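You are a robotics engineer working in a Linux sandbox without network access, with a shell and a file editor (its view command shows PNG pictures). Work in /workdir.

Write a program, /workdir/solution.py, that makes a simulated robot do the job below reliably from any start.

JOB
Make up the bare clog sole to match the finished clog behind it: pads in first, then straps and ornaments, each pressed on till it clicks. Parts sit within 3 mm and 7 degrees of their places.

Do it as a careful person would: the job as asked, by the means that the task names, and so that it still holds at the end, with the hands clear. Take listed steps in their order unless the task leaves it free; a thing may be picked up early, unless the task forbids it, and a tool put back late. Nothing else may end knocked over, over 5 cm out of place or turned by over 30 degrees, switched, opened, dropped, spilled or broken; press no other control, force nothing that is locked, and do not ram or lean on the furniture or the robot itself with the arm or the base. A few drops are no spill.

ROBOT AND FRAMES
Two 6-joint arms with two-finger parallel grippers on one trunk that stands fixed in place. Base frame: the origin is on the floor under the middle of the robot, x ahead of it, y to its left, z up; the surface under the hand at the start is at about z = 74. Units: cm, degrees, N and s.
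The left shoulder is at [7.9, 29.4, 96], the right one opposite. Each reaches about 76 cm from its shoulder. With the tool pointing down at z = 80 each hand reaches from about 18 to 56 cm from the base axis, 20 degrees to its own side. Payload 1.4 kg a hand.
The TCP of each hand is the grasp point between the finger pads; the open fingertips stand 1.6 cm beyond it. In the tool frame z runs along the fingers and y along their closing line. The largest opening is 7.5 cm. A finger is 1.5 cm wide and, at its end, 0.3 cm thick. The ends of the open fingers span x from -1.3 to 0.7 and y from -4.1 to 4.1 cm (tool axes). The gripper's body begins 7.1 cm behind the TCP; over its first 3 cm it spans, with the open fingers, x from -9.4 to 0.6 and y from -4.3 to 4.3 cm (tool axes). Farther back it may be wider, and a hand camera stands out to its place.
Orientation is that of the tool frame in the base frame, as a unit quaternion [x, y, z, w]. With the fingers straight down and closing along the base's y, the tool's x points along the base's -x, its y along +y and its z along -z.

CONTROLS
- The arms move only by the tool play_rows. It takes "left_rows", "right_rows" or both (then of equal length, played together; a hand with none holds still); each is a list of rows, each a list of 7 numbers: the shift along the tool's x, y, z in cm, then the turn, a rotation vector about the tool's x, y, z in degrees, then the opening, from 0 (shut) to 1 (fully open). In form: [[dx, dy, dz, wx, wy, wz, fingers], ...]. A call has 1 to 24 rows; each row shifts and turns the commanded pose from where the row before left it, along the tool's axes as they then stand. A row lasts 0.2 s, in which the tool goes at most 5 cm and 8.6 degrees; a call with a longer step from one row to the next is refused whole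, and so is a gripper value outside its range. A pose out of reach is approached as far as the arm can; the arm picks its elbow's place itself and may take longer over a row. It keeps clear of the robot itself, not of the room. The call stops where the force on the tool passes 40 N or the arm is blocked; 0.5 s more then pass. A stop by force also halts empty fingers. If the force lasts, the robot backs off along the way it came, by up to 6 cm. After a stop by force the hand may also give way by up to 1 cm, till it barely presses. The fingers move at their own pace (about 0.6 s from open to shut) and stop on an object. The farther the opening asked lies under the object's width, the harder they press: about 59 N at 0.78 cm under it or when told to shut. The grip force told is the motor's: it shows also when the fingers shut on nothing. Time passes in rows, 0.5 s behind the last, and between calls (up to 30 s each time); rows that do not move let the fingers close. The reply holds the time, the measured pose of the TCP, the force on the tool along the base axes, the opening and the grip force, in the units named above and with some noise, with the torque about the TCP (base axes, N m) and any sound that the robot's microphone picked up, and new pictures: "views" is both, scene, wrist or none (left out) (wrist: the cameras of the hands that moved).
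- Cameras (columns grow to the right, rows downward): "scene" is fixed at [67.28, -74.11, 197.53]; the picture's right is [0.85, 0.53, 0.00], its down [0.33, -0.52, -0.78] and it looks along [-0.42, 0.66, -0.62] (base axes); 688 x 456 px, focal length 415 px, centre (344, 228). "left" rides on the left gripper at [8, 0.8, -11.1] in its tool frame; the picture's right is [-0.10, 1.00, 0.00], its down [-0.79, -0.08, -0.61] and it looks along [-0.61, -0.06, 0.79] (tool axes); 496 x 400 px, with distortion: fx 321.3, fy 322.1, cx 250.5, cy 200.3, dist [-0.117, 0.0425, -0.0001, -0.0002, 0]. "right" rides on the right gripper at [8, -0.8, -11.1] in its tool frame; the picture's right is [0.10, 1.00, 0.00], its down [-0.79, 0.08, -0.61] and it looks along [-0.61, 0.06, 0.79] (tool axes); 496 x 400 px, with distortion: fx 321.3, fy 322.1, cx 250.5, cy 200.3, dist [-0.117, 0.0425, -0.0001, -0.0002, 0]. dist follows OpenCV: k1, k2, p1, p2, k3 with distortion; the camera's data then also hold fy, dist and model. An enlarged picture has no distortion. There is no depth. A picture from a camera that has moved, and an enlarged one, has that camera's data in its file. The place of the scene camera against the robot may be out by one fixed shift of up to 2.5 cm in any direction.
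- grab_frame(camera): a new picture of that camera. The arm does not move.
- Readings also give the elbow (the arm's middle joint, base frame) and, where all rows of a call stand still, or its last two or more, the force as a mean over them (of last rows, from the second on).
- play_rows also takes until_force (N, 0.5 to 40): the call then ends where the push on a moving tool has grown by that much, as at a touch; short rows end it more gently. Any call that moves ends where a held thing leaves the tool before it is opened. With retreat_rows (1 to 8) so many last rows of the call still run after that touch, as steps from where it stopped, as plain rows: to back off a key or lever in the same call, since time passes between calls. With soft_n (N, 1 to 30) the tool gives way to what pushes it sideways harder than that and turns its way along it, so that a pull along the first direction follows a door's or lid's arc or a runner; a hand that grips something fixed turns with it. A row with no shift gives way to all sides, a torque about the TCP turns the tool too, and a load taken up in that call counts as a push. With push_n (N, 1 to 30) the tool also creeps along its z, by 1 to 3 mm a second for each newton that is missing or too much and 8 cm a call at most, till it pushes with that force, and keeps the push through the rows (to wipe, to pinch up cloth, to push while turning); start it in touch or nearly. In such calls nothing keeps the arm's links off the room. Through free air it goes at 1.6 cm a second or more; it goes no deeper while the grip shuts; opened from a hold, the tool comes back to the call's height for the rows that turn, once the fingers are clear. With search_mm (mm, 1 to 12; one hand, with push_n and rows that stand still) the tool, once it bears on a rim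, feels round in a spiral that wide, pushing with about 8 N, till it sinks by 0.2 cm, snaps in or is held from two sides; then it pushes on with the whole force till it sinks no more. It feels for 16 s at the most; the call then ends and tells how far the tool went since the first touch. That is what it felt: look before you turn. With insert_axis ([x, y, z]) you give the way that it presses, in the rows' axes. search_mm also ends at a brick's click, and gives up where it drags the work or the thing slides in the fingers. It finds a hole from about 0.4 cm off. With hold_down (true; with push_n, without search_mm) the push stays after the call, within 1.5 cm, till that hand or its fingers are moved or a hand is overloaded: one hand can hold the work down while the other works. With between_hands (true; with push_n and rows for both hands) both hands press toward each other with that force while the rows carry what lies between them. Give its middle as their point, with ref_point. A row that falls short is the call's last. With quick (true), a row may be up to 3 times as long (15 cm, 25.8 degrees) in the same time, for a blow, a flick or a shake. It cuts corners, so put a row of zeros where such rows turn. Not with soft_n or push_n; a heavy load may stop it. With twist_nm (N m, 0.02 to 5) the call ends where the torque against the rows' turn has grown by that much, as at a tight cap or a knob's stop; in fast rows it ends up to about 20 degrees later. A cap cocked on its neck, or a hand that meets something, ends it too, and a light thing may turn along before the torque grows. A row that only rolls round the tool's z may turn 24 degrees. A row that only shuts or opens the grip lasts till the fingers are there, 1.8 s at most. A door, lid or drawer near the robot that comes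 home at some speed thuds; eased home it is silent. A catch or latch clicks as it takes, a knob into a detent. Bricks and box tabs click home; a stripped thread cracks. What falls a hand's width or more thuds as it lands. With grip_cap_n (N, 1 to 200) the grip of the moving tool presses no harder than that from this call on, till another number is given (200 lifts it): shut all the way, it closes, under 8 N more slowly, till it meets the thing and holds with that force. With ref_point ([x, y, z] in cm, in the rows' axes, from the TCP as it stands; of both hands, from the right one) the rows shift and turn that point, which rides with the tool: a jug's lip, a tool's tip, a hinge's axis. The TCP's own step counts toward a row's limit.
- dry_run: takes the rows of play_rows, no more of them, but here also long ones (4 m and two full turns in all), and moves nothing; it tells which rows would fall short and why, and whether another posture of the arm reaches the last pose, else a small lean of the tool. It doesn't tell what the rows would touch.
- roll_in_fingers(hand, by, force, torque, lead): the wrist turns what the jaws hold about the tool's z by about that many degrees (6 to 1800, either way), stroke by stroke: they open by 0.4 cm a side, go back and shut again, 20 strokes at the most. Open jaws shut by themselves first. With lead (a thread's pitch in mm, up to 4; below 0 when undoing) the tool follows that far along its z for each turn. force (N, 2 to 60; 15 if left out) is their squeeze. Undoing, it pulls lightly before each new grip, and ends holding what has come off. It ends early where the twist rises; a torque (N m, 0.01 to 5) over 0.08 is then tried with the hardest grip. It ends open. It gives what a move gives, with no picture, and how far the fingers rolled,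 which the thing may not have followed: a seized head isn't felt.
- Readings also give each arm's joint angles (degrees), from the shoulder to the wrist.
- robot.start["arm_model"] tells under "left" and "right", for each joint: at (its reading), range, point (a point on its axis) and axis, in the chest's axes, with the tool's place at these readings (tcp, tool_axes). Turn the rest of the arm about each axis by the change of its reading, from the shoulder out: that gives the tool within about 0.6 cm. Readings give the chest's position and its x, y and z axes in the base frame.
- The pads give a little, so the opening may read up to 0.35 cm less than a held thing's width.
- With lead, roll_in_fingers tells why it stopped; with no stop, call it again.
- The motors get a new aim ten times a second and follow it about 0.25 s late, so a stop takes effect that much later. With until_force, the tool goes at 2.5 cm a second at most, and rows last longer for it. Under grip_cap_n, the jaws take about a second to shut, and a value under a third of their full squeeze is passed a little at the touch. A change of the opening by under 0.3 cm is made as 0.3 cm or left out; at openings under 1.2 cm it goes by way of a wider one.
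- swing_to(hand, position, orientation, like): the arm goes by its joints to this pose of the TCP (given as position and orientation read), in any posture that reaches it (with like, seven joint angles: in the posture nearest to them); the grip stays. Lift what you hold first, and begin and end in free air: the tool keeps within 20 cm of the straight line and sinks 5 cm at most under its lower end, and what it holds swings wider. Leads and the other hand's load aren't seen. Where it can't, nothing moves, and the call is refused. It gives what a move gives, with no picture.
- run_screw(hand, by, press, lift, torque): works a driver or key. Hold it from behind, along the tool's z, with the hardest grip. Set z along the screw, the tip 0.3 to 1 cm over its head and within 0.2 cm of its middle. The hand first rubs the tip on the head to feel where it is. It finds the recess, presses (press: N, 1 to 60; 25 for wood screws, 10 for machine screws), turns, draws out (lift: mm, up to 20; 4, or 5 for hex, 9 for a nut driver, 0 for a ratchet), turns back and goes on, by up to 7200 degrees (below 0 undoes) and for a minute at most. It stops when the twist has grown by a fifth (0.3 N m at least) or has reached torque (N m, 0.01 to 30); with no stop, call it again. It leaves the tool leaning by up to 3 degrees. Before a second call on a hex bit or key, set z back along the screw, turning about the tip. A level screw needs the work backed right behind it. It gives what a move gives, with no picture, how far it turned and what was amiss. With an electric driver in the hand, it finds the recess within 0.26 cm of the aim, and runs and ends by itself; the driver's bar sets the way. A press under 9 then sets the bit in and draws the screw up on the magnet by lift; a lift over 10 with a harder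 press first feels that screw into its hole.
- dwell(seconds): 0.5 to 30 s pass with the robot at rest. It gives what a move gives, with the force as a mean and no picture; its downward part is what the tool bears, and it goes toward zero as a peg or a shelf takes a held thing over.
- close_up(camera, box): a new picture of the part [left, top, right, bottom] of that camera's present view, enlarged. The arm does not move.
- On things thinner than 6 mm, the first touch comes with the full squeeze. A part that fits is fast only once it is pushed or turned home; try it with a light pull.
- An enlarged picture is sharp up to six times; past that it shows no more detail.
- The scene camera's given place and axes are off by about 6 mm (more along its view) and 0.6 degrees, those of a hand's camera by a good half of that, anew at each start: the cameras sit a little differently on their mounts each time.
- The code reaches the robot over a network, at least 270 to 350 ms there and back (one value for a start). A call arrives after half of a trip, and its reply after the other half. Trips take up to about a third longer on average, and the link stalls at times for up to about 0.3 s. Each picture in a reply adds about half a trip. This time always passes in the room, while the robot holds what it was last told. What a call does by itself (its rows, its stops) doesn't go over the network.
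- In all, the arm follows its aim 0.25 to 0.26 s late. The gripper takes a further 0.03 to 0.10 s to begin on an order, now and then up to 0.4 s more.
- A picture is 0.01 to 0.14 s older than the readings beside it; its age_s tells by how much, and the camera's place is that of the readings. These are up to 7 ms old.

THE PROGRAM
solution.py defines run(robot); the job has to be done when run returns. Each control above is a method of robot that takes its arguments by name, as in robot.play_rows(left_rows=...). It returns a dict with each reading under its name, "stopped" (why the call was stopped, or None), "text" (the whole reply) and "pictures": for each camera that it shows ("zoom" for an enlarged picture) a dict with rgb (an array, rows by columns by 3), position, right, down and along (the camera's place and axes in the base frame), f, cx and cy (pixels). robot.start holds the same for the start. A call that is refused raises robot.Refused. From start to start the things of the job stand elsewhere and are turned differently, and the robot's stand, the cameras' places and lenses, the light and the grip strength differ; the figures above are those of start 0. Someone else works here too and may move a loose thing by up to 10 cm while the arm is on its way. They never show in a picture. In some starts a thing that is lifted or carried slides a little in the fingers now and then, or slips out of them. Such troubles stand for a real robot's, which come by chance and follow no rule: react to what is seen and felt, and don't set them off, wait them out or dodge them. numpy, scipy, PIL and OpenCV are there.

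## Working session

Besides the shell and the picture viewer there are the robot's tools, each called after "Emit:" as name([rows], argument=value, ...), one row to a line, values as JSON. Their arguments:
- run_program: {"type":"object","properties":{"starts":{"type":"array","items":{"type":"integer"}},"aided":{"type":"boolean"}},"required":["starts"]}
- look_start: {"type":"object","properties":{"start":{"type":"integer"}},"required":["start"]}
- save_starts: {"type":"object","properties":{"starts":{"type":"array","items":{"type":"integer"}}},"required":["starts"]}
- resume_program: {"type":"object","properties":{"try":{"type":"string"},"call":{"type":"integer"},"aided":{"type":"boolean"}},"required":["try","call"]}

Start 0 reads:
time_s: 0.0
left_position: [34.75, 19.01, 96.84]
left_orientation: [0.001, 1.0, 0.002, 0.003]
left_wrist_force: [0.8, -0.2, -0.2]
left_wrist_torque: [-0.02, 0.0, 0.01]
left_grip_width: 7.49
left_finger_force: 0.0
left_joint angles: [18.5, 16.8, 0.0, 87.9, 75.2, 90.3, 18.4]
left_elbow: [15.11, 26.91, 121.3]
right_position: [30.32, -13.71, 99.87]
right_orientation: [-0.002, 1.0, -0.007, -0.003]
right_wrist_force: [0.1, -1.6, 0.2]
right_wrist_torque: [0.01, 0.02, 0.01]
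right_grip_width: 7.49
right_finger_force: 0.2
right_joint angles: [29.8, 13.6, 0.0, 85.1, 82.0, 90.5, 29.5]
right_elbow: [13.11, -25.91, 121.71]
chest position: [-0.01, -0.01, 96.0]
chest axes: [[1.0, -0.0004, 0.0], [0.0004, 1.0, 0.0], [0.0, 0.0, 1.0]]
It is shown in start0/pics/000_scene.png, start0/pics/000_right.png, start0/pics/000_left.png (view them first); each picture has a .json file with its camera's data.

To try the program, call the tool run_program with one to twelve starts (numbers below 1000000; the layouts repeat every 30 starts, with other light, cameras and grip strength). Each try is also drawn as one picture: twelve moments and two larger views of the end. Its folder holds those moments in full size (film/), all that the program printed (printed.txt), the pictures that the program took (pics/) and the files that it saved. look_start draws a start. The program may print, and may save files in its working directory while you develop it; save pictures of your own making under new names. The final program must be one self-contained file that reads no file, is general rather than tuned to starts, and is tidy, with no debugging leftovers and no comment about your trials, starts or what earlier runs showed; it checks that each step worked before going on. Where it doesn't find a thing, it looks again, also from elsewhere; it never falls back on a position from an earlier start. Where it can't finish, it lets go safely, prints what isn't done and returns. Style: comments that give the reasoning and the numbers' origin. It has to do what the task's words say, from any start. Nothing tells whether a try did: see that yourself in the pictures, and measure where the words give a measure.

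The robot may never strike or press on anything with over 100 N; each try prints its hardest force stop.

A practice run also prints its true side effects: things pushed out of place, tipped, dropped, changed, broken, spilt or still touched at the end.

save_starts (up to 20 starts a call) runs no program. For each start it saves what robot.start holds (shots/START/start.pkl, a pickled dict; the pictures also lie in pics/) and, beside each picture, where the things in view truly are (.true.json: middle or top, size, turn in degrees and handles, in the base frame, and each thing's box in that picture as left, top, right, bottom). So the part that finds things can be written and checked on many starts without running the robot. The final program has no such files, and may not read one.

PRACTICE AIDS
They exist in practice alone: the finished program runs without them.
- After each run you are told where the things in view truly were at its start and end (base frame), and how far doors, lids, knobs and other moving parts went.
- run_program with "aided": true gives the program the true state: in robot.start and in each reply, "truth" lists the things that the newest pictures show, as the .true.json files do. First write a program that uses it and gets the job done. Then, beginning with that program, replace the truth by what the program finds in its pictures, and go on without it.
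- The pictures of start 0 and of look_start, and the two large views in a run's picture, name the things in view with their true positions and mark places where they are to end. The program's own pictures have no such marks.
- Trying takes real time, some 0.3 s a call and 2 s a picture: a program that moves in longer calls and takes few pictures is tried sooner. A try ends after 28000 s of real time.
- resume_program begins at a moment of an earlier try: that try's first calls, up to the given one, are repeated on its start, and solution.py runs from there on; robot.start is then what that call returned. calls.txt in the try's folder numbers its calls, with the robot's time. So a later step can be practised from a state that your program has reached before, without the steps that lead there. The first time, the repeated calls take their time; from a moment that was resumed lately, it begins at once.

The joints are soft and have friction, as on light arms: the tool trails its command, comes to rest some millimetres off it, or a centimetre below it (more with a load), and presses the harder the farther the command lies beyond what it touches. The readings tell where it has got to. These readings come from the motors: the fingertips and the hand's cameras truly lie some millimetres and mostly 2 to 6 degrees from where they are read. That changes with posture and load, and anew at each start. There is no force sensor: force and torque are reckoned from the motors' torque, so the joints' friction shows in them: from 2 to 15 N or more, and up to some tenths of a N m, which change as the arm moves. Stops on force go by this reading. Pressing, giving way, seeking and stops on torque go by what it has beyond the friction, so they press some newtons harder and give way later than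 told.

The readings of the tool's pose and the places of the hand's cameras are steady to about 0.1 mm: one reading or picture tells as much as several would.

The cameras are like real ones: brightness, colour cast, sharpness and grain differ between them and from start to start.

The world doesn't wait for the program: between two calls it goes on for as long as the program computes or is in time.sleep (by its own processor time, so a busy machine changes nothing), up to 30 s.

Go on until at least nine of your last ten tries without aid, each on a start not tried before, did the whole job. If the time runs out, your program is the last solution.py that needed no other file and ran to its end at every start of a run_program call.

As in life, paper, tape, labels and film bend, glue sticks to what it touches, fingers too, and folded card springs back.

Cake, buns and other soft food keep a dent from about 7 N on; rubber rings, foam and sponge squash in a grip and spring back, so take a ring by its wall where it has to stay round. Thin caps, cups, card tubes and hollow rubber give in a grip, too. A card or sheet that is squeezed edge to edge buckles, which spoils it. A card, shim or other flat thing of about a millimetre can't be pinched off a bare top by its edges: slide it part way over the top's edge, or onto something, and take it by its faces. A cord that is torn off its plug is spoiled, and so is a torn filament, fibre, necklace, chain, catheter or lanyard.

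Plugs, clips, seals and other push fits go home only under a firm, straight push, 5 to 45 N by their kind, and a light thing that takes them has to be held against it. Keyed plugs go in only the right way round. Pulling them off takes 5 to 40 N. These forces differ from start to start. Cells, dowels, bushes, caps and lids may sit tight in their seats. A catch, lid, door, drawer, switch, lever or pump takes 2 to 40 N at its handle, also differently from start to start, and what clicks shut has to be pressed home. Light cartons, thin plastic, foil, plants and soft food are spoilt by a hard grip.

```bash
cd /workdir; ls -laR . | head -50; cat start0/pics/*.json; nproc; free -g; python3 -V
```

```text
.:
total 16
drwxr-xr-x  4 agent agent 4096 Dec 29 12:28 .
drwxr-xr-x 22 root  root  4096 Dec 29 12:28 ..
drwxr-xr-x  2 agent agent 4096 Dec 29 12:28 pics
drwxr-xr-x  3 agent agent 4096 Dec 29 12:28 start0

./pics:
total 8
drwxr-xr-x 2 agent agent 4096 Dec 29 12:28 .
drwxr-xr-x 4 agent agent 4096 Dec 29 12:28 ..

./start0:
total 12
drwxr-xr-x 3 agent agent 4096 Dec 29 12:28 .
drwxr-xr-x 4 agent agent 4096 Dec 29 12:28 ..
drwxr-xr-x 2 agent agent 4096 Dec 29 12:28 pics

./start0/pics:
total 1120
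drwxr-xr-x 2 agent agent   4096 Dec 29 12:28 .
drwxr-xr-x 3 agent agent   4096 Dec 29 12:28 ..
-rw-r--r-- 1 agent agent    275 Jan  1  1970 000_left.json
-rw-r--r-- 1 agent agent 301808 Jan  1  1970 000_left.png
-rw-r--r-- 1 agent agent    276 Jan  1  1970 000_right.json
-rw-r--r-- 1 agent agent 282780 Jan  1  1970 000_right.png
-rw-r--r-- 1 agent agent    193 Jan  1  1970 000_scene.json
-rw-r--r-- 1 agent agent 535964 Jan  1  1970 000_scene.png
{"position": [26.72, 19.76, 107.85], "right": [0.1003, 0.9949, 0.0046], "down": [0.7835, -0.0818, 0.616], "along": [0.6133, -0.0582, -0.7877], "f": 321.3, "cx": 250.5, "cy": 200.3, "fy": 322.1, "dist": [-0.117, 0.0425, -0.0001, -0.0002, 0], "model": "radial", "age_s": 0.081}{"position": [22.34, -14.34, 111.07], "right": [-0.1013, 0.9948, -0.0128], "down": [0.7912, 0.0884, 0.6051], "along": [0.6032, 0.0512, -0.796], "f": 321.3, "cx": 250.5, "cy": 200.3, "fy": 322.1, "dist": [-0.117, 0.0425, -0.0001, -0.0002, 0], "model": "radial", "age_s": 0.087}{"position": [67.28, -74.11, 197.53], "right": [0.8451, 0.5346, 0.0], "down": [0.332, -0.5248, -0.7838], "along": [-0.419, 0.6624, -0.621], "f": 415.2, "cx": 344.0, "cy": 228.0, "age_s": 0.086}2
               total        used        free      shared  buff/cache   available
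Mem:               3           0           3           0           0           3
Swap:              0           0           0
Python 3.13.15
```

View /workdir/start0/pics/000_scene.png

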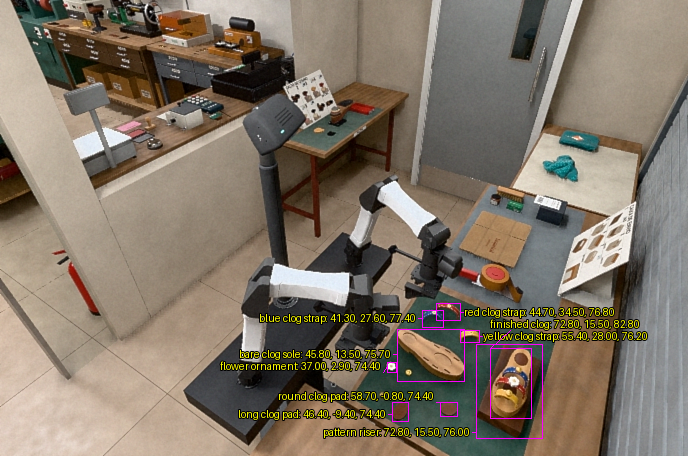

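View /workdir/start0/pics/000_right.png

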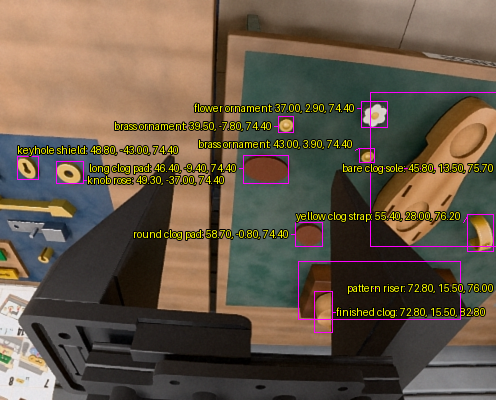

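View /workdir/start0/pics/000_left.png

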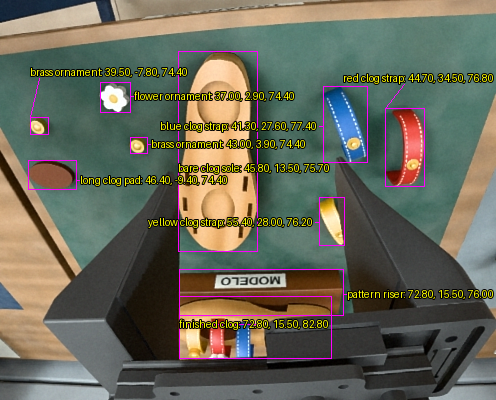

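Emit:
save_starts(starts=[0,1,2,3,4,5,6,7,8,9,10,11,12,13,14,15,16,17,18,19])

```text
shots/0: start.pkl, pics/000_scene.true.json, pics/000_right.true.json, pics/000_left.true.json
shots/1: start.pkl, pics/000_scene.true.json, pics/000_right.true.json, pics/000_left.true.json
shots/2: start.pkl, pics/000_scene.true.json, pics/000_right.true.json, pics/000_left.true.json
shots/3: start.pkl, pics/000_scene.true.json, pics/000_right.true.json, pics/000_left.true.json
shots/4: start.pkl, pics/000_scene.true.json, pics/000_right.true.json, pics/000_left.true.json
shots/5: start.pkl, pics/000_scene.true.json, pics/000_right.true.json, pics/000_left.true.json
shots/6: start.pkl, pics/000_scene.true.json, pics/000_right.true.json, pics/000_left.true.json
shots/7: start.pkl, pics/000_scene.true.json, pics/000_right.true.json, pics/000_left.true.json
shots/8: start.pkl, pics/000_scene.true.json, pics/000_right.true.json, pics/000_left.true.json
shots/9: start.pkl, pics/000_scene.true.json, pics/000_right.true.json, pics/000_left.true.json
shots/10: start.pkl, pics/000_scene.true.json, pics/000_right.true.json, pics/000_left.true.json
shots/11: start.pkl, pics/000_scene.true.json, pics/000_right.true.json, pics/000_left.true.json
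shots/12: start.pkl, pics/000_scene.true.json, pics/000_right.true.json, pics/000_left.true.json
shots/13: start.pkl, pics/000_scene.true.json, pics/000_right.true.json, pics/000_left.true.json
shots/14: start.pkl, pics/000_scene.true.json, pics/000_right.true.json, pics/000_left.true.json
shots/15: start.pkl, pics/000_scene.true.json, pics/000_right.true.json, pics/000_left.true.json
shots/16: start.pkl, pics/000_scene.true.json, pics/000_right.true.json, pics/000_left.true.json
shots/17: start.pkl, pics/000_scene.true.json, pics/000_right.true.json, pics/000_left.true.json
shots/18: start.pkl, pics/000_scene.true.json, pics/000_right.true.json, pics/000_left.true.json
shots/19: start.pkl, pics/000_scene.true.json, pics/000_right.true.json, pics/000_left.true.json
```

Emit:
look_start(start=1)

```text
time_s: 0.0
left_position: [30.38, 25.07, 96.84]
left_orientation: [0.001, 1.0, -0.003, 0.0]
left_wrist_force: [-0.5, 0.8, -0.5]
left_wrist_torque: [-0.02, 0.0, 0.02]
left_grip_width: 7.49
left_finger_force: 0.1
left_joint angles: [9.5, 4.3, 0.0, 102.8, 72.8, 89.6, 9.4]
left_elbow: [9.9, 29.28, 122.3]
right_position: [27.34, -1.9, 99.3]
right_orientation: [-0.004, 1.0, -0.002, 0.004]
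right_wrist_force: [0.4, 0.4, 0.2]
right_wrist_torque: [0.04, 0.03, -0.03]
right_grip_width: 7.49
right_finger_force: 0.0
right_joint angles: [47.8, 24.7, 0.0, 71.4, 83.7, 90.5, 47.4]
right_elbow: [14.69, -20.38, 120.0]
chest position: [-0.01, 0.01, 95.99]
chest axes: [[1.0, -0.0004, 0.0], [0.0004, 1.0, 0.0], [0.0, 0.0, 1.0]]
pictures: runs/002_start1/pics/000_scene.png, runs/002_start1/pics/000_right.png, runs/002_start1/pics/000_left.png
```

Emit:
save_starts(starts=[20,21,22,23,24,25,26,27,28,29])

```text
shots/20: start.pkl, pics/000_scene.true.json, pics/000_right.true.json, pics/000_left.true.json
shots/21: start.pkl, pics/000_scene.true.json, pics/000_right.true.json, pics/000_left.true.json
shots/22: start.pkl, pics/000_scene.true.json, pics/000_right.true.json, pics/000_left.true.json
shots/23: start.pkl, pics/000_scene.true.json, pics/000_right.true.json, pics/000_left.true.json
shots/24: start.pkl, pics/000_scene.true.json, pics/000_right.true.json, pics/000_left.true.json
shots/25: start.pkl, pics/000_scene.true.json, pics/000_right.true.json, pics/000_left.true.json
shots/26: start.pkl, pics/000_scene.true.json, pics/000_right.true.json, pics/000_left.true.json
shots/27: start.pkl, pics/000_scene.true.json, pics/000_right.true.json, pics/000_left.true.json
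shots/28: start.pkl, pics/000_scene.true.json, pics/000_right.true.json, pics/000_left.true.json
shots/29: start.pkl, pics/000_scene.true.json, pics/000_right.true.json, pics/000_left.true.json
```

```bash
cd /workdir; ls -R shots/0; cat shots/0/pics/000_scene.true.json; echo; cat shots/0/pics/000_left.true.json; python3 -c "
import pickle
d=pickle.load(open('shots/0/start.pkl','rb'))
for k,v in d.items():
    if k=='pictures':
        for c,p in v.items(): print(c,{a:(b.shape if hasattr(b,'shape') and b.ndim==3 else b) for a,b in p.items()})
    else: print(k,repr(v))
"; pip list 2>/dev/null
```

```text
shots/0:
pics
start.pkl

shots/0/pics:
000_left.json
000_left.png
000_left.true.json
000_right.json
000_right.png
000_right.true.json
000_scene.json
000_scene.png
000_scene.true.json
{"time_s": 0.0, "things": [{"name": "bare clog sole", "centre": [45.8, 13.5, 75.7], "size": [25.0, 9.5, 3.4], "yaw": -10.0, "tilt": 0, "foot_top_z": [74.0, 77.4], "box": [397, 329, 464, 381]}, {"name": "round clog pad", "centre": [58.7, -0.8, 74.4], "size": [5.0, 4.2, 0.8], "yaw": -137.0, "tilt": 0, "foot_top_z": [74.0, 74.8], "box": [440, 402, 457, 416]}, {"name": "long clog pad", "centre": [46.4, -9.4, 74.4], "size": [6.2, 4.0, 0.8], "yaw": -95.0, "tilt": 0, "foot_top_z": [74.0, 74.8], "box": [392, 402, 408, 421]}, {"name": "yellow clog strap", "centre": [55.4, 28.0, 76.2], "size": [2.0, 6.4, 4.4], "yaw": -60.0, "tilt": 0, "foot_top_z": [74.0, 78.4], "box": [460, 330, 479, 342]}, {"name": "brass ornament", "centre": [43.0, 3.9, 74.4], "size": [1.6, 1.6, 0.9], "yaw": -127.0, "tilt": 0, "foot_top_z": [74.0, 74.9]}, {"name": "red clog strap", "centre": [44.7, 34.5, 76.8], "size": [2.0, 8.4, 5.5], "yaw": -86.0, "tilt": 0, "foot_top_z": [74.0, 79.5], "box": [436, 303, 460, 320]}, {"name": "flower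 ornament", "centre": [37.0, 2.9, 74.4], "size": [2.7, 2.7, 0.9], "yaw": -54.0, "tilt": 0, "foot_top_z": [74.0, 74.9], "box": [387, 362, 396, 372]}, {"name": "blue clog strap", "centre": [41.3, 27.6, 77.4], "size": [2.0, 7.1, 6.7], "yaw": -69.0, "tilt": 0, "foot_top_z": [74.0, 80.7], "box": [422, 310, 443, 327]}, {"name": "brass ornament", "centre": [39.5, -7.8, 74.4], "size": [1.6, 1.6, 0.9], "yaw": -108.0, "tilt": 0, "foot_top_z": [74.0, 74.9]}, {"name": "knob rose", "centre": [49.3, -37.0, 74.4], "size": [3.2, 3.2, 0.8], "yaw": -90.0, "tilt": 0, "foot_top_z": [74.0, 74.8]}, {"name": "finished clog", "centre": [72.8, 15.5, 82.8], "size": [25.0, 9.5, 9.6], "yaw": -90.0, "tilt": 0, "foot_top_z": [78.0, 87.6], "box": [490, 348, 531, 418]}, {"name": "keyhole shield", "centre": [48.8, -43.0, 74.4], "size": [2.4, 3.4, 0.8], "yaw": -90.0, "tilt": 0, "foot_top_z": [74.0, 74.8]}, {"name": "pattern riser", "centre": [72.8, 15.5, 76.0], "size": [28.0, 12.5, 4.0], "yaw": -90.0, "tilt": 0, "foot_top_z": [74.0, 78.0], "box": [476, 344, 542, 438]}]}
{"time_s": 0.0, "things": [{"name": "bare clog sole", "centre": [45.8, 13.5, 75.7], "size": [25.0, 9.5, 3.4], "yaw": -10.0, "tilt": 0, "foot_top_z": [74.0, 77.4], "box": [178, 51, 257, 251]}, {"name": "round clog pad", "centre": [58.7, -0.8, 74.4], "size": [5.0, 4.2, 0.8], "yaw": -137.0, "tilt": 0, "foot_top_z": [74.0, 74.8]}, {"name": "long clog pad", "centre": [46.4, -9.4, 74.4], "size": [6.2, 4.0, 0.8], "yaw": -95.0, "tilt": 0, "foot_top_z": [74.0, 74.8], "box": [28, 160, 76, 189]}, {"name": "yellow clog strap", "centre": [55.4, 28.0, 76.2], "size": [2.0, 6.4, 4.4], "yaw": -60.0, "tilt": 0, "foot_top_z": [74.0, 78.4], "box": [319, 197, 344, 245]}, {"name": "brass ornament", "centre": [43.0, 3.9, 74.4], "size": [1.6, 1.6, 0.9], "yaw": -127.0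, "tilt": 0, "foot_top_z": [74.0, 74.9], "box": [130, 137, 147, 153]}, {"name": "red clog strap", "centre": [44.7, 34.5, 76.8], "size": [2.0, 8.4, 5.5], "yaw": -86.0, "tilt": 0, "foot_top_z": [74.0, 79.5], "box": [385, 108, 424, 186]}, {"name": "flower ornament", "centre": [37.0, 2.9, 74.4], "size": [2.7, 2.7, 0.9], "yaw": -54.0, "tilt": 0, "foot_top_z": [74.0, 74.9], "box": [100, 82, 130, 112]}, {"name": "blue clog strap", "centre": [41.3, 27.6, 77.4], "size": [2.0, 7.1, 6.7], "yaw": -69.0, "tilt": 0, "foot_top_z": [74.0, 80.7], "box": [323, 86, 367, 162]}, {"name": "brass ornament", "centre": [39.5, -7.8, 74.4], "size": [1.6, 1.6, 0.9], "yaw": -108.0, "tilt": 0, "foot_top_z": [74.0, 74.9], "box": [30, 117, 48, 134]}, {"name": "knob rose", "centre": [49.3, -37.0, 74.4], "size": [3.2, 3.2, 0.8], "yaw": -90.0, "tilt": 0, "foot_top_z": [74.0, 74.8]}, {"name": "finished clog", "centre": [72.8, 15.5, 82.8], "size": [25.0, 9.5, 9.6], "yaw": -90.0, "tilt": 0, "foot_top_z": [78.0, 87.6], "box": [179, 296, 331, 358]}, {"name": "keyhole shield", "centre": [48.8, -43.0, 74.4], "size": [2.4, 3.4, 0.8], "yaw": -90.0, "tilt": 0, "foot_top_z": [74.0, 74.8]}, {"name": "pattern riser", "centre": [72.8, 15.5, 76.0], "size": [28.0, 12.5, 4.0], "yaw": -90.0, "tilt": 0, "foot_top_z": [74.0, 78.0], "box": [179, 269, 343, 315]}]}stopped None
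text 'time_s: 0.0\nleft_position: [34.75, 19.01, 96.84]\nleft_orientation: [0.001, 1.0, 0.002, 0.003]\nleft_wrist_force: [0.8, -0.2, -0.2]\nleft_wrist_torque: [-0.02, 0.0, 0.01]\nleft_grip_width: 7.49\nleft_finger_force: 0.0\nleft_joint angles: [18.5, 16.8, 0.0, 87.9, 75.2, 90.3, 18.4]\nleft_elbow: [15.11, 26.91, 121.3]\nright_position: [30.32, -13.71, 99.87]\nright_orientation: [-0.002, 1.0, -0.007, -0.003]\nright_wrist_force: [0.1, -1.6, 0.2]\nright_wrist_torque: [0.01, 0.02, 0.01]\nright_grip_width: 7.49\nright_finger_force: 0.2\nright_joint angles: [29.8, 13.6, 0.0, 85.1, 82.0, 90.5, 29.5]\nright_elbow: [13.11, -25.91, 121.71]\nchest position: [-0.01, -0.01, 96.0]\nchest axes: [[1.0, -0.0004, 0.0], [0.0004, 1.0, 0.0], [0.0, 0.0, 1.0]]'
time_s 0.0
left_position [34.75, 19.01, 96.84]
left_orientation [0.001, 1.0, 0.002, 0.003]
left_wrist_force [0.8, -0.2, -0.2]
left_wrist_torque [-0.02, 0.0, 0.01]
left_grip_width 7.49
left_finger_force 0.0
left_joint angles [18.5, 16.8, 0.0, 87.9, 75.2, 90.3, 18.4]
left_elbow [15.11, 26.91, 121.3]
right_position [30.32, -13.71, 99.87]
right_orientation [-0.002, 1.0, -0.007, -0.003]
right_wrist_force [0.1, -1.6, 0.2]
right_wrist_torque [0.01, 0.02, 0.01]
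right_grip_width 7.49
right_finger_force 0.2
right_joint angles [29.8, 13.6, 0.0, 85.1, 82.0, 90.5, 29.5]
right_elbow [13.11, -25.91, 121.71]
chest position [-0.01, -0.01, 96.0]
chest axes [[1.0, -0.0004, 0.0], [0.0004, 1.0, 0.0], [0.0, 0.0, 1.0]]
scene {'position': array([ 67.28, -74.11, 197.53]), 'right': array([0.8451, 0.5346, 0.    ]), 'down': array([ 0.332 , -0.5248, -0.7838]), 'along': array([-0.419 ,  0.6624, -0.621 ]), 'f': 415.2, 'cx': 344.0, 'cy': 228.0, 'age_s': 0.086, 'rgb': (456, 688, 3)}
right {'position': array([ 22.34, -14.34, 111.07]), 'right': array([-0.1013,  0.9948, -0.0128]), 'down': array([0.7912, 0.0884, 0.6051]), 'along': array([ 0.6032,  0.0512, -0.796 ]), 'f': 321.3, 'cx': 250.5, 'cy': 200.3, 'fy': 322.1, 'dist': array([-1.17e-01,  4.25e-02, -1.00e-04, -2.00e-04,  0.00e+00]), 'model': 'radial', 'age_s': 0.087, 'rgb': (400, 496, 3)}
left {'position': array([ 26.72,  19.76, 107.85]), 'right': array([0.1003, 0.9949, 0.0046]), 'down': array([ 0.7835, -0.0818,  0.616 ]), 'along': array([ 0.6133, -0.0582, -0.7877]), 'f': 321.3, 'cx': 250.5, 'cy': 200.3, 'fy': 322.1, 'dist': array([-1.17e-01,  4.25e-02, -1.00e-04, -2.00e-04,  0.00e+00]), 'model': 'radial', 'age_s': 0.081, 'rgb': (400, 496, 3)}
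arm_model {'left': {'at': [18.48, 16.76, 0.0, 87.87, 75.16, 90.32, 18.37], 'range': [[-148.0, 173.0], [-88.0, 118.0], [0.0, 0.0], [2.0, 175.0], [-88.0, 88.0], [2.0, 178.0], [-118.0, 118.0]], 'point': [[6.0, 30.0, -4.09], [7.9, 29.36, 0.0], [7.9, 29.36, 0.0], [15.11, 26.95, 25.28], [39.04, 18.96, 24.9], [42.81, 17.7, 17.51], [39.08, 18.97, 13.97]], 'axis': [[0.0, 0.0, -1.0], [0.3169, 0.9485, 0.0], [0.0, 0.0, 0.0], [0.3169, 0.9485, 0.0], [0.3169, 0.9485, 0.0], [0.9485, -0.3169, 0.0037], [-0.0053, -0.0041, 1.0]], 'slides': [False, False, False, False, False, False, False], 'tcp': [34.75, 19.03, 0.84], 'tool_axes': [[-1.0, 0.0018, -0.0053], [0.0018, 1.0, 0.0042], [0.0053, 0.0041, -1.0]]}, 'right': {'at': [29.81, 13.61, 0.0, 85.13, 82.01, 90.47, 29.54], 'range': [[-148.0, 173.0], [-88.0, 118.0], [0.0, 0.0], [2.0, 175.0], [-88.0, 88.0], [2.0, 178.0], [-118.0, 118.0]], 'point': [[6.0, -30.0, -4.09], [7.73, -29.0, 0.0], [7.73, -29.0, 0.0], [13.12, -25.92, 25.66], [34.93, -13.42, 27.87], [38.27, -11.51, 20.42], [34.82, -13.52, 16.94]], 'axis': [[0.0, 0.0, 1.0], [-0.4971, 0.8677, 0.0], [0.0, 0.0, 0.0], [-0.4971, 0.8677, 0.0], [-0.4971, 0.8677, 0.0], [-0.8676, -0.4971, 0.0131], [-0.0072, -0.0136, -0.9999]], 'slides': [False, False, False, False, False, False, False], 'tcp': [30.32, -13.72, 3.87], 'tool_axes': [[-1.0, -0.0046, 0.0073], [-0.0047, 0.9999, -0.0136], [-0.0072, -0.0136, -0.9999]]}}
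```

View /workdir/runs/002_start1/pics/000_scene.png

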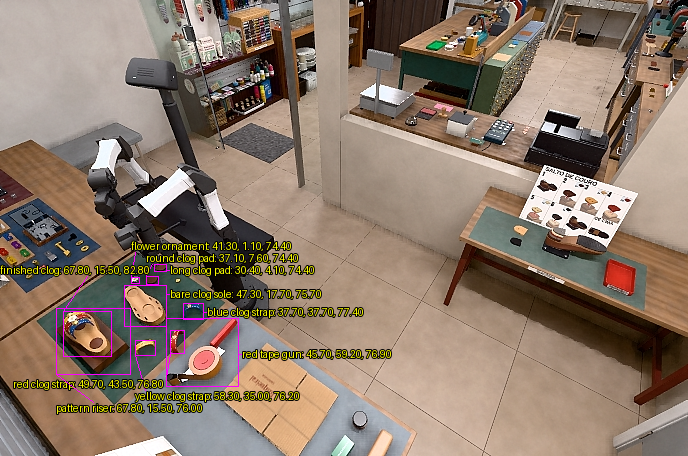

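```bash
cd /workdir; cat > tab.py <<'E'
import json,pickle,glob,numpy as np
for s in range(30):
    d=pickle.load(open(f'shots/{s}/start.pkl','rb'))
    T={}
    for c in('scene','left','right'):
        for t in json.load(open(f'shots/{s}/pics/000_{c}.true.json'))['things']:
            T[(t['name'],tuple(t['centre']))]=t
    p=d['pictures']['scene']
    print('==',s,'L',d['left_position'],'R',d['right_position'],'cam',p['position'],p['f'],p['rgb'].shape,d['pictures']['left']['rgb'].shape,d['pictures']['left']['f'],d['chest position'])
    for k in sorted(T):
        t=T[k]
        if 'clog' in t['name'] or 'ornam' in t['name'] or 'riser' in t['name']:
            print('   ',t['name'],t['centre'],t['size'],t['yaw'],t['tilt'])
E
python3 tab.py | head -200
```

```text
== 0 L [34.75, 19.01, 96.84] R [30.32, -13.71, 99.87] cam [ 67.28 -74.11 197.53] 415.2 (456, 688, 3) (400, 496, 3) 321.3 [-0.01, -0.01, 96.0]
    bare clog sole [45.8, 13.5, 75.7] [25.0, 9.5, 3.4] -10.0 0
    blue clog strap [41.3, 27.6, 77.4] [2.0, 7.1, 6.7] -69.0 0
    brass ornament [39.5, -7.8, 74.4] [1.6, 1.6, 0.9] -108.0 0
    brass ornament [43.0, 3.9, 74.4] [1.6, 1.6, 0.9] -127.0 0
    finished clog [72.8, 15.5, 82.8] [25.0, 9.5, 9.6] -90.0 0
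    flower ornament [37.0, 2.9, 74.4] [2.7, 2.7, 0.9] -54.0 0
    long clog pad [46.4, -9.4, 74.4] [6.2, 4.0, 0.8] -95.0 0
    pattern riser [72.8, 15.5, 76.0] [28.0, 12.5, 4.0] -90.0 0
    red clog strap [44.7, 34.5, 76.8] [2.0, 8.4, 5.5] -86.0 0
    round clog pad [58.7, -0.8, 74.4] [5.0, 4.2, 0.8] -137.0 0
    yellow clog strap [55.4, 28.0, 76.2] [2.0, 6.4, 4.4] -60.0 0
== 1 L [30.38, 25.07, 96.84] R [27.34, -1.9, 99.3] cam [ 65.85 133.54 201.31] 341.7 (456, 688, 3) (400, 496, 3) 321.3 [-0.01, 0.01, 95.99]
    bare clog sole [47.3, 17.7, 75.7] [25.0, 9.5, 3.4] 84.0 0
    blue clog strap [37.7, 37.7, 77.4] [2.0, 7.1, 6.7] -121.0 0
    brass ornament [30.7, 18.0, 74.4] [1.6, 1.6, 0.9] -82.0 0
    brass ornament [36.1, 0.5, 74.4] [1.6, 1.6, 0.9] -118.0 0
    finished clog [67.8, 15.5, 82.8] [25.0, 9.5, 9.6] -90.0 0
    flower ornament [41.3, 1.1, 74.4] [2.7, 2.7, 0.9] 4.0 0
    long clog pad [30.4, 4.1, 74.4] [6.2, 4.0, 0.8] -77.0 0
    pattern riser [67.8, 15.5, 76.0] [28.0, 12.5, 4.0] -90.0 0
    red clog strap [49.7, 43.5, 76.8] [2.0, 8.4, 5.5] -51.0 0
    round clog pad [37.1, 7.6, 74.4] [5.0, 4.2, 0.8] -87.0 0
    yellow clog strap [58.3, 35.0, 76.2] [2.0, 6.4, 4.4] -113.0 0
== 2 L [33.4, 21.25, 96.73] R [26.54, -8.02, 102.66] cam [ 29.96 -63.69 164.76] 359.1 (456, 688, 3) (400, 496, 3) 321.3 [-0.0, -0.02, 96.01]
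    bare clog sole [51.8, 14.2, 75.7] [25.0, 9.5, 3.4] -95.0 0
    blue clog strap [35.2, 36.0, 77.4] [2.0, 7.1, 6.7] -82.0 0
    brass ornament [29.7, -11.1, 74.4] [1.6, 1.6, 0.9] -75.0 0
    brass ornament [41.0, 15.6, 74.4] [1.6, 1.6, 0.9] -118.0 0
    finished clog [67.8, 15.5, 82.8] [25.0, 9.5, 9.6] -90.0 0
    flower ornament [39.2, 5.7, 74.4] [2.7, 2.7, 0.9] -68.0 0
    long clog pad [40.2, -3.3, 74.4] [6.2, 4.0, 0.8] 89.0 0
    pattern riser [67.8, 15.5, 76.0] [28.0, 12.5, 4.0] -90.0 0
    red clog strap [44.4, 43.6, 75.0] [2.0, 8.4, 5.5] 112.0 90
    round clog pad [46.9, -5.7, 74.4] [5.0, 4.2, 0.8] -81.0 0
    yellow clog strap [54.7, 33.4, 75.0] [2.0, 6.4, 4.4] -125.0 90
== 3 L [24.18, 48.83, 100.22] R [31.91, -9.44, 96.73] cam [ 68.33 -17.47 196.6 ] 270.7 (456, 688, 3) (400, 496, 3) 321.3 [0.0, -0.0, 96.0]
    bare clog sole [49.9, 17.8, 75.7] [25.0, 9.5, 3.4] -83.0 0
    blue clog strap [35.2, 25.7, 77.4] [2.0, 7.1, 6.7] -87.0 0
    brass ornament [34.2, 9.1, 74.4] [1.6, 1.6, 0.9] -104.0 0
    brass ornament [47.9, -8.9, 74.4] [1.6, 1.6, 0.9] -80.0 0
    flower ornament [35.0, -0.1, 74.4] [2.7, 2.7, 0.9] -67.0 0
    long clog pad [45.8, 0.1, 74.4] [6.2, 4.0, 0.8] -92.0 0
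    red clog strap [52.9, 44.4, 76.8] [2.0, 8.4, 5.5] -85.0 0
    round clog pad [56.8, -7.8, 74.4] [5.0, 4.2, 0.8] -98.0 0
    yellow clog strap [54.4, 34.9, 76.2] [2.0, 6.4, 4.4] -85.0 0
== 4 L [32.32, 22.82, 96.79] R [26.68, -7.59, 101.49] cam [ 46.68 -38.71 199.2 ] 283.6 (456, 688, 3) (400, 496, 3) 321.3 [-0.0, -0.0, 96.01]
    bare clog sole [55.9, 17.5, 75.7] [25.0, 9.5, 3.4] -85.0 0
    blue clog strap [40.5, 36.7, 75.0] [2.0, 7.1, 6.7] -135.0 90
    brass ornament [43.0, -11.4, 74.4] [1.6, 1.6, 0.9] -119.0 0
    brass ornament [45.2, 9.5, 74.4] [1.6, 1.6, 0.9] -122.0 0
    finished clog [72.8, 15.5, 82.8] [25.0, 9.5, 9.6] -90.0 0
    flower ornament [38.9, 3.0, 74.4] [2.7, 2.7, 0.9] -125.0 0
    long clog pad [46.3, -1.5, 74.4] [6.2, 4.0, 0.8] -55.0 0
    red clog strap [48.4, 44.8, 76.8] [2.0, 8.4, 5.5] -84.0 0
    round clog pad [57.9, -6.0, 74.4] [5.0, 4.2, 0.8] -111.0 0
    yellow clog strap [56.1, 36.3, 76.2] [2.0, 6.4, 4.4] -72.0 0
== 5 L [32.06, 9.04, 96.89] R [36.02, -22.67, 96.71] cam [ 18.48 161.63 216.84] 367.1 (456, 688, 3) (400, 496, 3) 321.3 [0.0, -0.01, 96.0]
    bare clog sole [33.5, 7.1, 75.7] [25.0, 9.5, 3.4] -100.0 0
    blue clog strap [22.3, 26.5, 77.4] [2.0, 7.1, 6.7] -80.0 0
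    finished clog [57.8, 5.5, 82.8] [25.0, 9.5, 9.6] -90.0 0
    long clog pad [30.1, -15.8, 74.4] [6.2, 4.0, 0.8] -89.0 0
    pattern riser [57.8, 5.5, 76.0] [28.0, 12.5, 4.0] -90.0 0
    red clog strap [41.5, 33.9, 76.8] [2.0, 8.4, 5.5] -86.0 0
    round clog pad [39.4, -16.9, 74.4] [5.0, 4.2, 0.8] -47.0 0
    yellow clog strap [38.6, 27.3, 75.0] [2.0, 6.4, 4.4] 106.0 90
== 6 L [30.46, 13.55, 96.82] R [25.76, -46.77, 101.21] cam [ 58.45 122.14 215.4 ] 357.8 (456, 688, 3) (400, 496, 3) 321.3 [0.02, 0.01, 96.01]
    bare clog sole [49.4, 8.7, 75.7] [25.0, 9.5, 3.4] -104.0 0
    blue clog strap [31.3, 23.8, 77.4] [2.0, 7.1, 6.7] -103.0 0
    brass ornament [31.9, 2.2, 74.4] [1.6, 1.6, 0.9] 171.0 0
    brass ornament [41.2, -16.0, 74.4] [1.6, 1.6, 0.9] -71.0 0
    finished clog [67.8, 10.5, 82.8] [25.0, 9.5, 9.6] -90.0 0
    flower ornament [37.8, 1.3, 74.4] [2.7, 2.7, 0.9] 82.0 0
    long clog pad [41.4, -9.7, 74.4] [6.2, 4.0, 0.8] -78.0 0
    pattern riser [67.8, 10.5, 76.0] [28.0, 12.5, 4.0] -90.0 0
    red clog strap [39.5, 37.3, 75.0] [2.0, 8.4, 5.5] 43.0 90
    round clog pad [55.0, -9.9, 74.4] [5.0, 4.2, 0.8] -94.0 0
    yellow clog strap [40.3, 28.9, 76.2] [2.0, 6.4, 4.4] -99.0 0
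== 7 L [32.06, 9.32, 96.85] R [29.16, -16.31, 102.55] cam [ 90.9  -34.87 154.42] 319.1 (456, 688, 3) (400, 496, 3) 321.3 [0.01, -0.01, 96.0]
    bare clog sole [57.9, 6.9, 75.7] [25.0, 9.5, 3.4] -112.0 0
    blue clog strap [47.1, 27.1, 75.0] [2.0, 7.1, 6.7] 105.0 90
    brass ornament [38.9, -16.8, 74.4] [1.6, 1.6, 0.9] -71.0 0
    brass ornament [45.5, 2.4, 74.4] [1.6, 1.6, 0.9] -55.0 0
    flower ornament [40.2, -11.9, 74.4] [2.7, 2.7, 0.9] 3.0 0
    long clog pad [41.0, -4.9, 74.4] [6.2, 4.0, 0.8] -115.0 0
    red clog strap [60.1, 35.1, 76.8] [2.0, 8.4, 5.5] -63.0 0
    round clog pad [59.1, -18.4, 74.4] [5.0, 4.2, 0.8] -152.0 0
    yellow clog strap [58.4, 24.7, 76.2] [2.0, 6.4, 4.4] -91.0 0
== 8 L [32.51, 22.71, 96.77] R [25.89, -9.11, 100.08] cam [ 82.1  130.15 197.39] 341.4 (456, 688, 3) (400, 496, 3) 321.3 [-0.01, -0.01, 96.0]
    bare clog sole [46.9, 16.5, 75.7] [25.0, 9.5, 3.4] -90.0 0
    blue clog strap [42.4, 39.8, 75.0] [2.0, 7.1, 6.7] 71.0 90
    brass ornament [34.8, 12.0, 74.4] [1.6, 1.6, 0.9] -82.0 0
    brass ornament [40.4, -7.1, 74.4] [1.6, 1.6, 0.9] -66.0 0
    finished clog [72.8, 15.5, 82.8] [25.0, 9.5, 9.6] -90.0 0
    flower ornament [35.9, -0.2, 74.4] [2.7, 2.7, 0.9] 18.0 0
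    long clog pad [47.0, -8.4, 74.4] [6.2, 4.0, 0.8] -72.0 0
    red clog strap [56.5, 45.0, 75.0] [2.0, 8.4, 5.5] 169.0 90
    round clog pad [61.2, 0.3, 74.4] [5.0, 4.2, 0.8] -111.0 0
    yellow clog strap [58.8, 27.0, 76.2] [2.0, 6.4, 4.4] -89.0 0
== 9 L [28.09, 43.43, 96.65] R [32.49, -21.8, 96.87] cam [ 57.54 162.86 196.84] 354.9 (456, 688, 3) (400, 496, 3) 321.3 [-0.0, 0.01, 96.02]
    bare clog sole [40.1, 7.0, 75.7] [25.0, 9.5, 3.4] 11.0 0
    blue clog strap [40.3, 26.3, 77.4] [2.0, 7.1, 6.7] -81.0 0
    brass ornament [36.1, -17.6, 74.4] [1.6, 1.6, 0.9] -110.0 0
    brass ornament [43.6, -4.1, 74.4] [1.6, 1.6, 0.9] -92.0 0
    flower ornament [47.4, -19.5, 74.4] [2.7, 2.7, 0.9] -103.0 0
    long clog pad [37.6, -5.4, 74.4] [6.2, 4.0, 0.8] -59.0 0
    red clog strap [58.5, 32.4, 76.8] [2.0, 8.4, 5.5] -59.0 0
    round clog pad [56.2, -15.2, 74.4] [5.0, 4.2, 0.8] -66.0 0
    yellow clog strap [40.7, 19.9, 76.2] [2.0, 6.4, 4.4] -100.0 0
== 10 L [30.88, 12.51, 100.18] R [26.34, -8.24, 102.48] cam [ 80.72  -3.11 182.08] 305.1 (456, 688, 3) (400, 496, 3) 321.3 [-0.01, -0.0, 96.01]
    bare clog sole [47.7, 11.9, 75.7] [25.0, 9.5, 3.4] -81.0 0
    blue clog strap [33.7, 26.8, 75.0] [2.0, 7.1, 6.7] -178.0 90
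    brass ornament [31.1, 7.7, 74.4] [1.6, 1.6, 0.9] -55.0 0
    brass ornament [33.5, -15.4, 74.4] [1.6, 1.6, 0.9] -99.0 0
    finished clog [67.8, 10.5, 82.8] [25.0, 9.5, 9.6] -90.0 0
    flower ornament [30.9, -10.0, 74.4] [2.7, 2.7, 0.9] -161.0 0
    long clog pad [31.8, 1.3, 74.4] [6.2, 4.0, 0.8] -90.0 0
    pattern riser [67.8, 10.5, 76.0] [28.0, 12.5, 4.0] -90.0 0
    red clog strap [59.5, 37.7, 75.0] [2.0, 8.4, 5.5] -134.0 90
    round clog pad [46.1, -5.9, 74.4] [5.0, 4.2, 0.8] -73.0 0
    yellow clog strap [49.0, 33.8, 76.2] [2.0, 6.4, 4.4] -91.0 0
== 11 L [26.63, 45.68, 96.55] R [25.15, -10.47, 101.46] cam [ 74.55  -0.22 199.9 ] 279.7 (456, 688, 3) (400, 496, 3) 321.3 [-0.01, 0.0, 96.01]
    bare clog sole [42.7, 10.8, 75.7] [25.0, 9.5, 3.4] -85.0 0
    blue clog strap [40.4, 26.5, 77.4] [2.0, 7.1, 6.7] -91.0 0
    brass ornament [27.8, 12.0, 74.4] [1.6, 1.6, 0.9] -83.0 0
    brass ornament [42.5, -16.9, 74.4] [1.6, 1.6, 0.9] -87.0 0
    flower ornament [31.5, -12.9, 74.4] [2.7, 2.7, 0.9] 58.0 0
    long clog pad [42.4, -8.5, 74.4] [6.2, 4.0, 0.8] -100.0 0
    red clog strap [62.3, 35.1, 76.8] [2.0, 8.4, 5.5] -60.0 0
    round clog pad [55.2, 2.6, 74.4] [5.0, 4.2, 0.8] -104.0 0
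    yellow clog strap [56.5, 22.7, 75.0] [2.0, 6.4, 4.4] 85.0 90
== 12 L [29.34, 15.83, 101.36] R [28.23, -42.9, 96.38] cam [ 61.98 -24.67 197.37] 291.9 (456, 688, 3) (400, 496, 3) 321.3 [0.0, 0.01, 96.0]
    bare clog sole [49.5, 16.1, 75.7] [25.0, 9.5, 3.4] -72.0 0
    blue clog strap [35.0, 32.1, 77.4] [2.0, 7.1, 6.7] -117.0 0
    brass ornament [28.0, 13.0, 74.4] [1.6, 1.6, 0.9] -90.0 0
    brass ornament [38.3, -9.2, 74.4] [1.6, 1.6, 0.9] 126.0 0
    flower ornament [33.6, 7.7, 74.4] [2.7, 2.7, 0.9] 131.0 0
    long clog pad [43.3, -4.0, 74.4] [6.2, 4.0, 0.8] -84.0 0
    red clog strap [52.0, 38.3, 76.8] [2.0, 8.4, 5.5] -82.0 0
    round clog pad [52.9, -2.8, 74.4] [5.0, 4.2, 0.8] -65.0 0
    yellow clog strap [43.4, 33.1, 76.2] [2.0, 6.4, 4.4] -95.0 0
== 13 L [30.91, 12.39, 99.89] R [35.96, -24.06, 96.77] cam [ 62.98 137.54 220.13] 363.7 (456, 688, 3) (400, 496, 3) 321.3 [-0.0, 0.01, 96.0]
    bare clog sole [59.3, 7.9, 75.7] [25.0, 9.5, 3.4] -94.0 0
    blue clog strap [47.3, 31.8, 77.4] [2.0, 7.1, 6.7] -105.0 0
    brass ornament [43.6, -8.6, 74.4] [1.6, 1.6, 0.9] -120.0 0
    brass ornament [45.6, -3.2, 74.4] [1.6, 1.6, 0.9] 110.0 0
    flower ornament [42.6, -13.5, 74.4] [2.7, 2.7, 0.9] -58.0 0
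    long clog pad [50.9, -17.4, 74.4] [6.2, 4.0, 0.8] -85.0 0
    red clog strap [72.0, 26.2, 76.8] [2.0, 8.4, 5.5] -79.0 0
    round clog pad [65.2, -9.7, 74.4] [5.0, 4.2, 0.8] -74.0 0
    yellow clog strap [57.4, 27.1, 76.2] [2.0, 6.4, 4.4] -114.0 0
== 14 L [35.05, 26.31, 96.76] R [26.89, -4.36, 96.82] cam [ 73.59   0.46 183.37] 281.6 (456, 688, 3) (400, 496, 3) 321.3 [0.01, -0.0, 96.0]
    bare clog sole [50.2, 14.4, 75.7] [25.0, 9.5, 3.4] -93.0 0
    blue clog strap [34.6, 26.7, 77.4] [2.0, 7.1, 6.7] -62.0 0
    brass ornament [28.1, 16.2, 74.4] [1.6, 1.6, 0.9] -59.0 0
    brass ornament [28.2, -10.4, 74.4] [1.6, 1.6, 0.9] -50.0 0
    finished clog [67.8, 15.5, 82.8] [25.0, 9.5, 9.6] -90.0 0
    flower ornament [36.9, -2.4, 74.4] [2.7, 2.7, 0.9] -92.0 0
    long clog pad [34.4, 7.3, 74.4] [6.2, 4.0, 0.8] -70.0 0
    pattern riser [67.8, 15.5, 76.0] [28.0, 12.5, 4.0] -90.0 0
    red clog strap [52.6, 42.3, 76.8] [2.0, 8.4, 5.5] -95.0 0
    round clog pad [41.7, -9.2, 74.4] [5.0, 4.2, 0.8] -67.0 0
    yellow clog strap [38.5, 37.4, 75.0] [2.0, 6.4, 4.4] -145.0 90
== 15 L [29.74, 15.36, 102.72] R [27.33, -44.46, 96.39] cam [ 87.5  -51.49 127.45] 451.4 (456, 688, 3) (400, 496, 3) 321.3 [-0.01, 0.0, 95.99]
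    bare clog sole [49.6, 17.2, 75.7] [25.0, 9.5, 3.4] -100.0 0
    blue clog strap [36.1, 25.1, 77.4] [2.0, 7.1, 6.7] -91.0 0
    brass ornament [34.0, 6.3, 74.4] [1.6, 1.6, 0.9] -75.0 0
    brass ornament [38.8, 2.6, 74.4] [1.6, 1.6, 0.9] -105.0 0
    flower ornament [50.0, -11.1, 74.4] [2.7, 2.7, 0.9] -122.0 0
    long clog pad [41.3, -8.9, 74.4] [6.2, 4.0, 0.8] -47.0 0
    red clog strap [43.8, 40.2, 75.0] [2.0, 8.4, 5.5] -100.0 90
    round clog pad [60.7, -5.8, 74.4] [5.0, 4.2, 0.8] -90.0 0
    yellow clog strap [61.7, 31.7, 76.2] [2.0, 6.4, 4.4] -119.0 0
== 16 L [27.0, 4.68, 96.82] R [31.27, -24.01, 96.76] cam [ 65.23 147.38 184.53] 362.9 (456, 688, 3) (400, 496, 3) 321.3 [-0.0, -0.01, 96.0]
    bare clog sole [36.0, 7.2, 75.7] [25.0, 9.5, 3.4] -74.0 0
    blue clog strap [25.6, 27.4, 75.0] [2.0, 7.1, 6.7] -102.0 90
    finished clog [57.8, 5.5, 82.8] [25.0, 9.5, 9.6] -90.0 0
    flower ornament [32.3, -10.8, 74.4] [2.7, 2.7, 0.9] -91.0 0
    long clog pad [30.3, -17.5, 74.4] [6.2, 4.0, 0.8] -71.0 0
    pattern riser [57.8, 5.5, 76.0] [28.0, 12.5, 4.0] -90.0 0
    red clog strap [52.6, 30.4, 76.8] [2.0, 8.4, 5.5] -84.0 0
    round clog pad [38.9, -16.4, 74.4] [5.0, 4.2, 0.8] -89.0 0
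    yellow clog strap [40.2, 28.7, 76.2] [2.0, 6.4, 4.4] -75.0 0
== 17 L [26.45, 6.44, 96.81] R [33.73, -20.39, 96.75] cam [ 69.52  -4.41 195.32] 279.4 (456, 688, 3) (400, 496, 3) 321.3 [-0.0, -0.02, 96.0]
    bare clog sole [44.5, 7.2, 75.7] [25.0, 9.5, 3.4] -105.0 0
    blue clog strap [32.8, 25.8, 77.4] [2.0, 7.1, 6.7] -123.0 0
    brass ornament [30.3, 1.5, 74.4] [1.6, 1.6, 0.9] -67.0 0
    brass ornament [41.0, -21.6, 74.4] [1.6, 1.6, 0.9] -82.0 0
    finished clog [62.8, 5.5, 82.8] [25.0, 9.5, 9.6] -90.0 0
    flower ornament [31.9, -4.3, 74.4] [2.7, 2.7, 0.9] 166.0 0
    long clog pad [34.6, -11.0, 74.4] [6.2, 4.0, 0.8] -36.0 0
    pattern riser [62.8, 5.5, 76.0] [28.0, 12.5, 4.0] -90.0 0
    red clog strap [45.6, 33.4, 76.8] [2.0, 8.4, 5.5] -102.0 0
    round clog pad [34.7, -20.7, 74.4] [5.0, 4.2, 0.8] 60.0 0
    yellow clog strap [42.1, 24.1, 76.2] [2.0, 6.4, 4.4] -73.0 0
== 18 L [32.08, 9.91, 96.72] R [32.2, -22.87, 96.78] cam [ 65.49 -35.59 200.27] 273.8 (456, 688, 3) (400, 496, 3) 321.3 [-0.0, -0.0, 96.01]
    bare clog sole [51.5, 2.4, 75.7] [25.0, 9.5, 3.4] -73.0 0
    blue clog strap [35.5, 19.2, 77.4] [2.0, 7.1, 6.7] -110.0 0
    brass ornament [35.7, 0.0, 74.4] [1.6, 1.6, 0.9] -93.0 0
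    brass ornament [46.9, -26.5, 74.4] [1.6, 1.6, 0.9] 164.0 0
```

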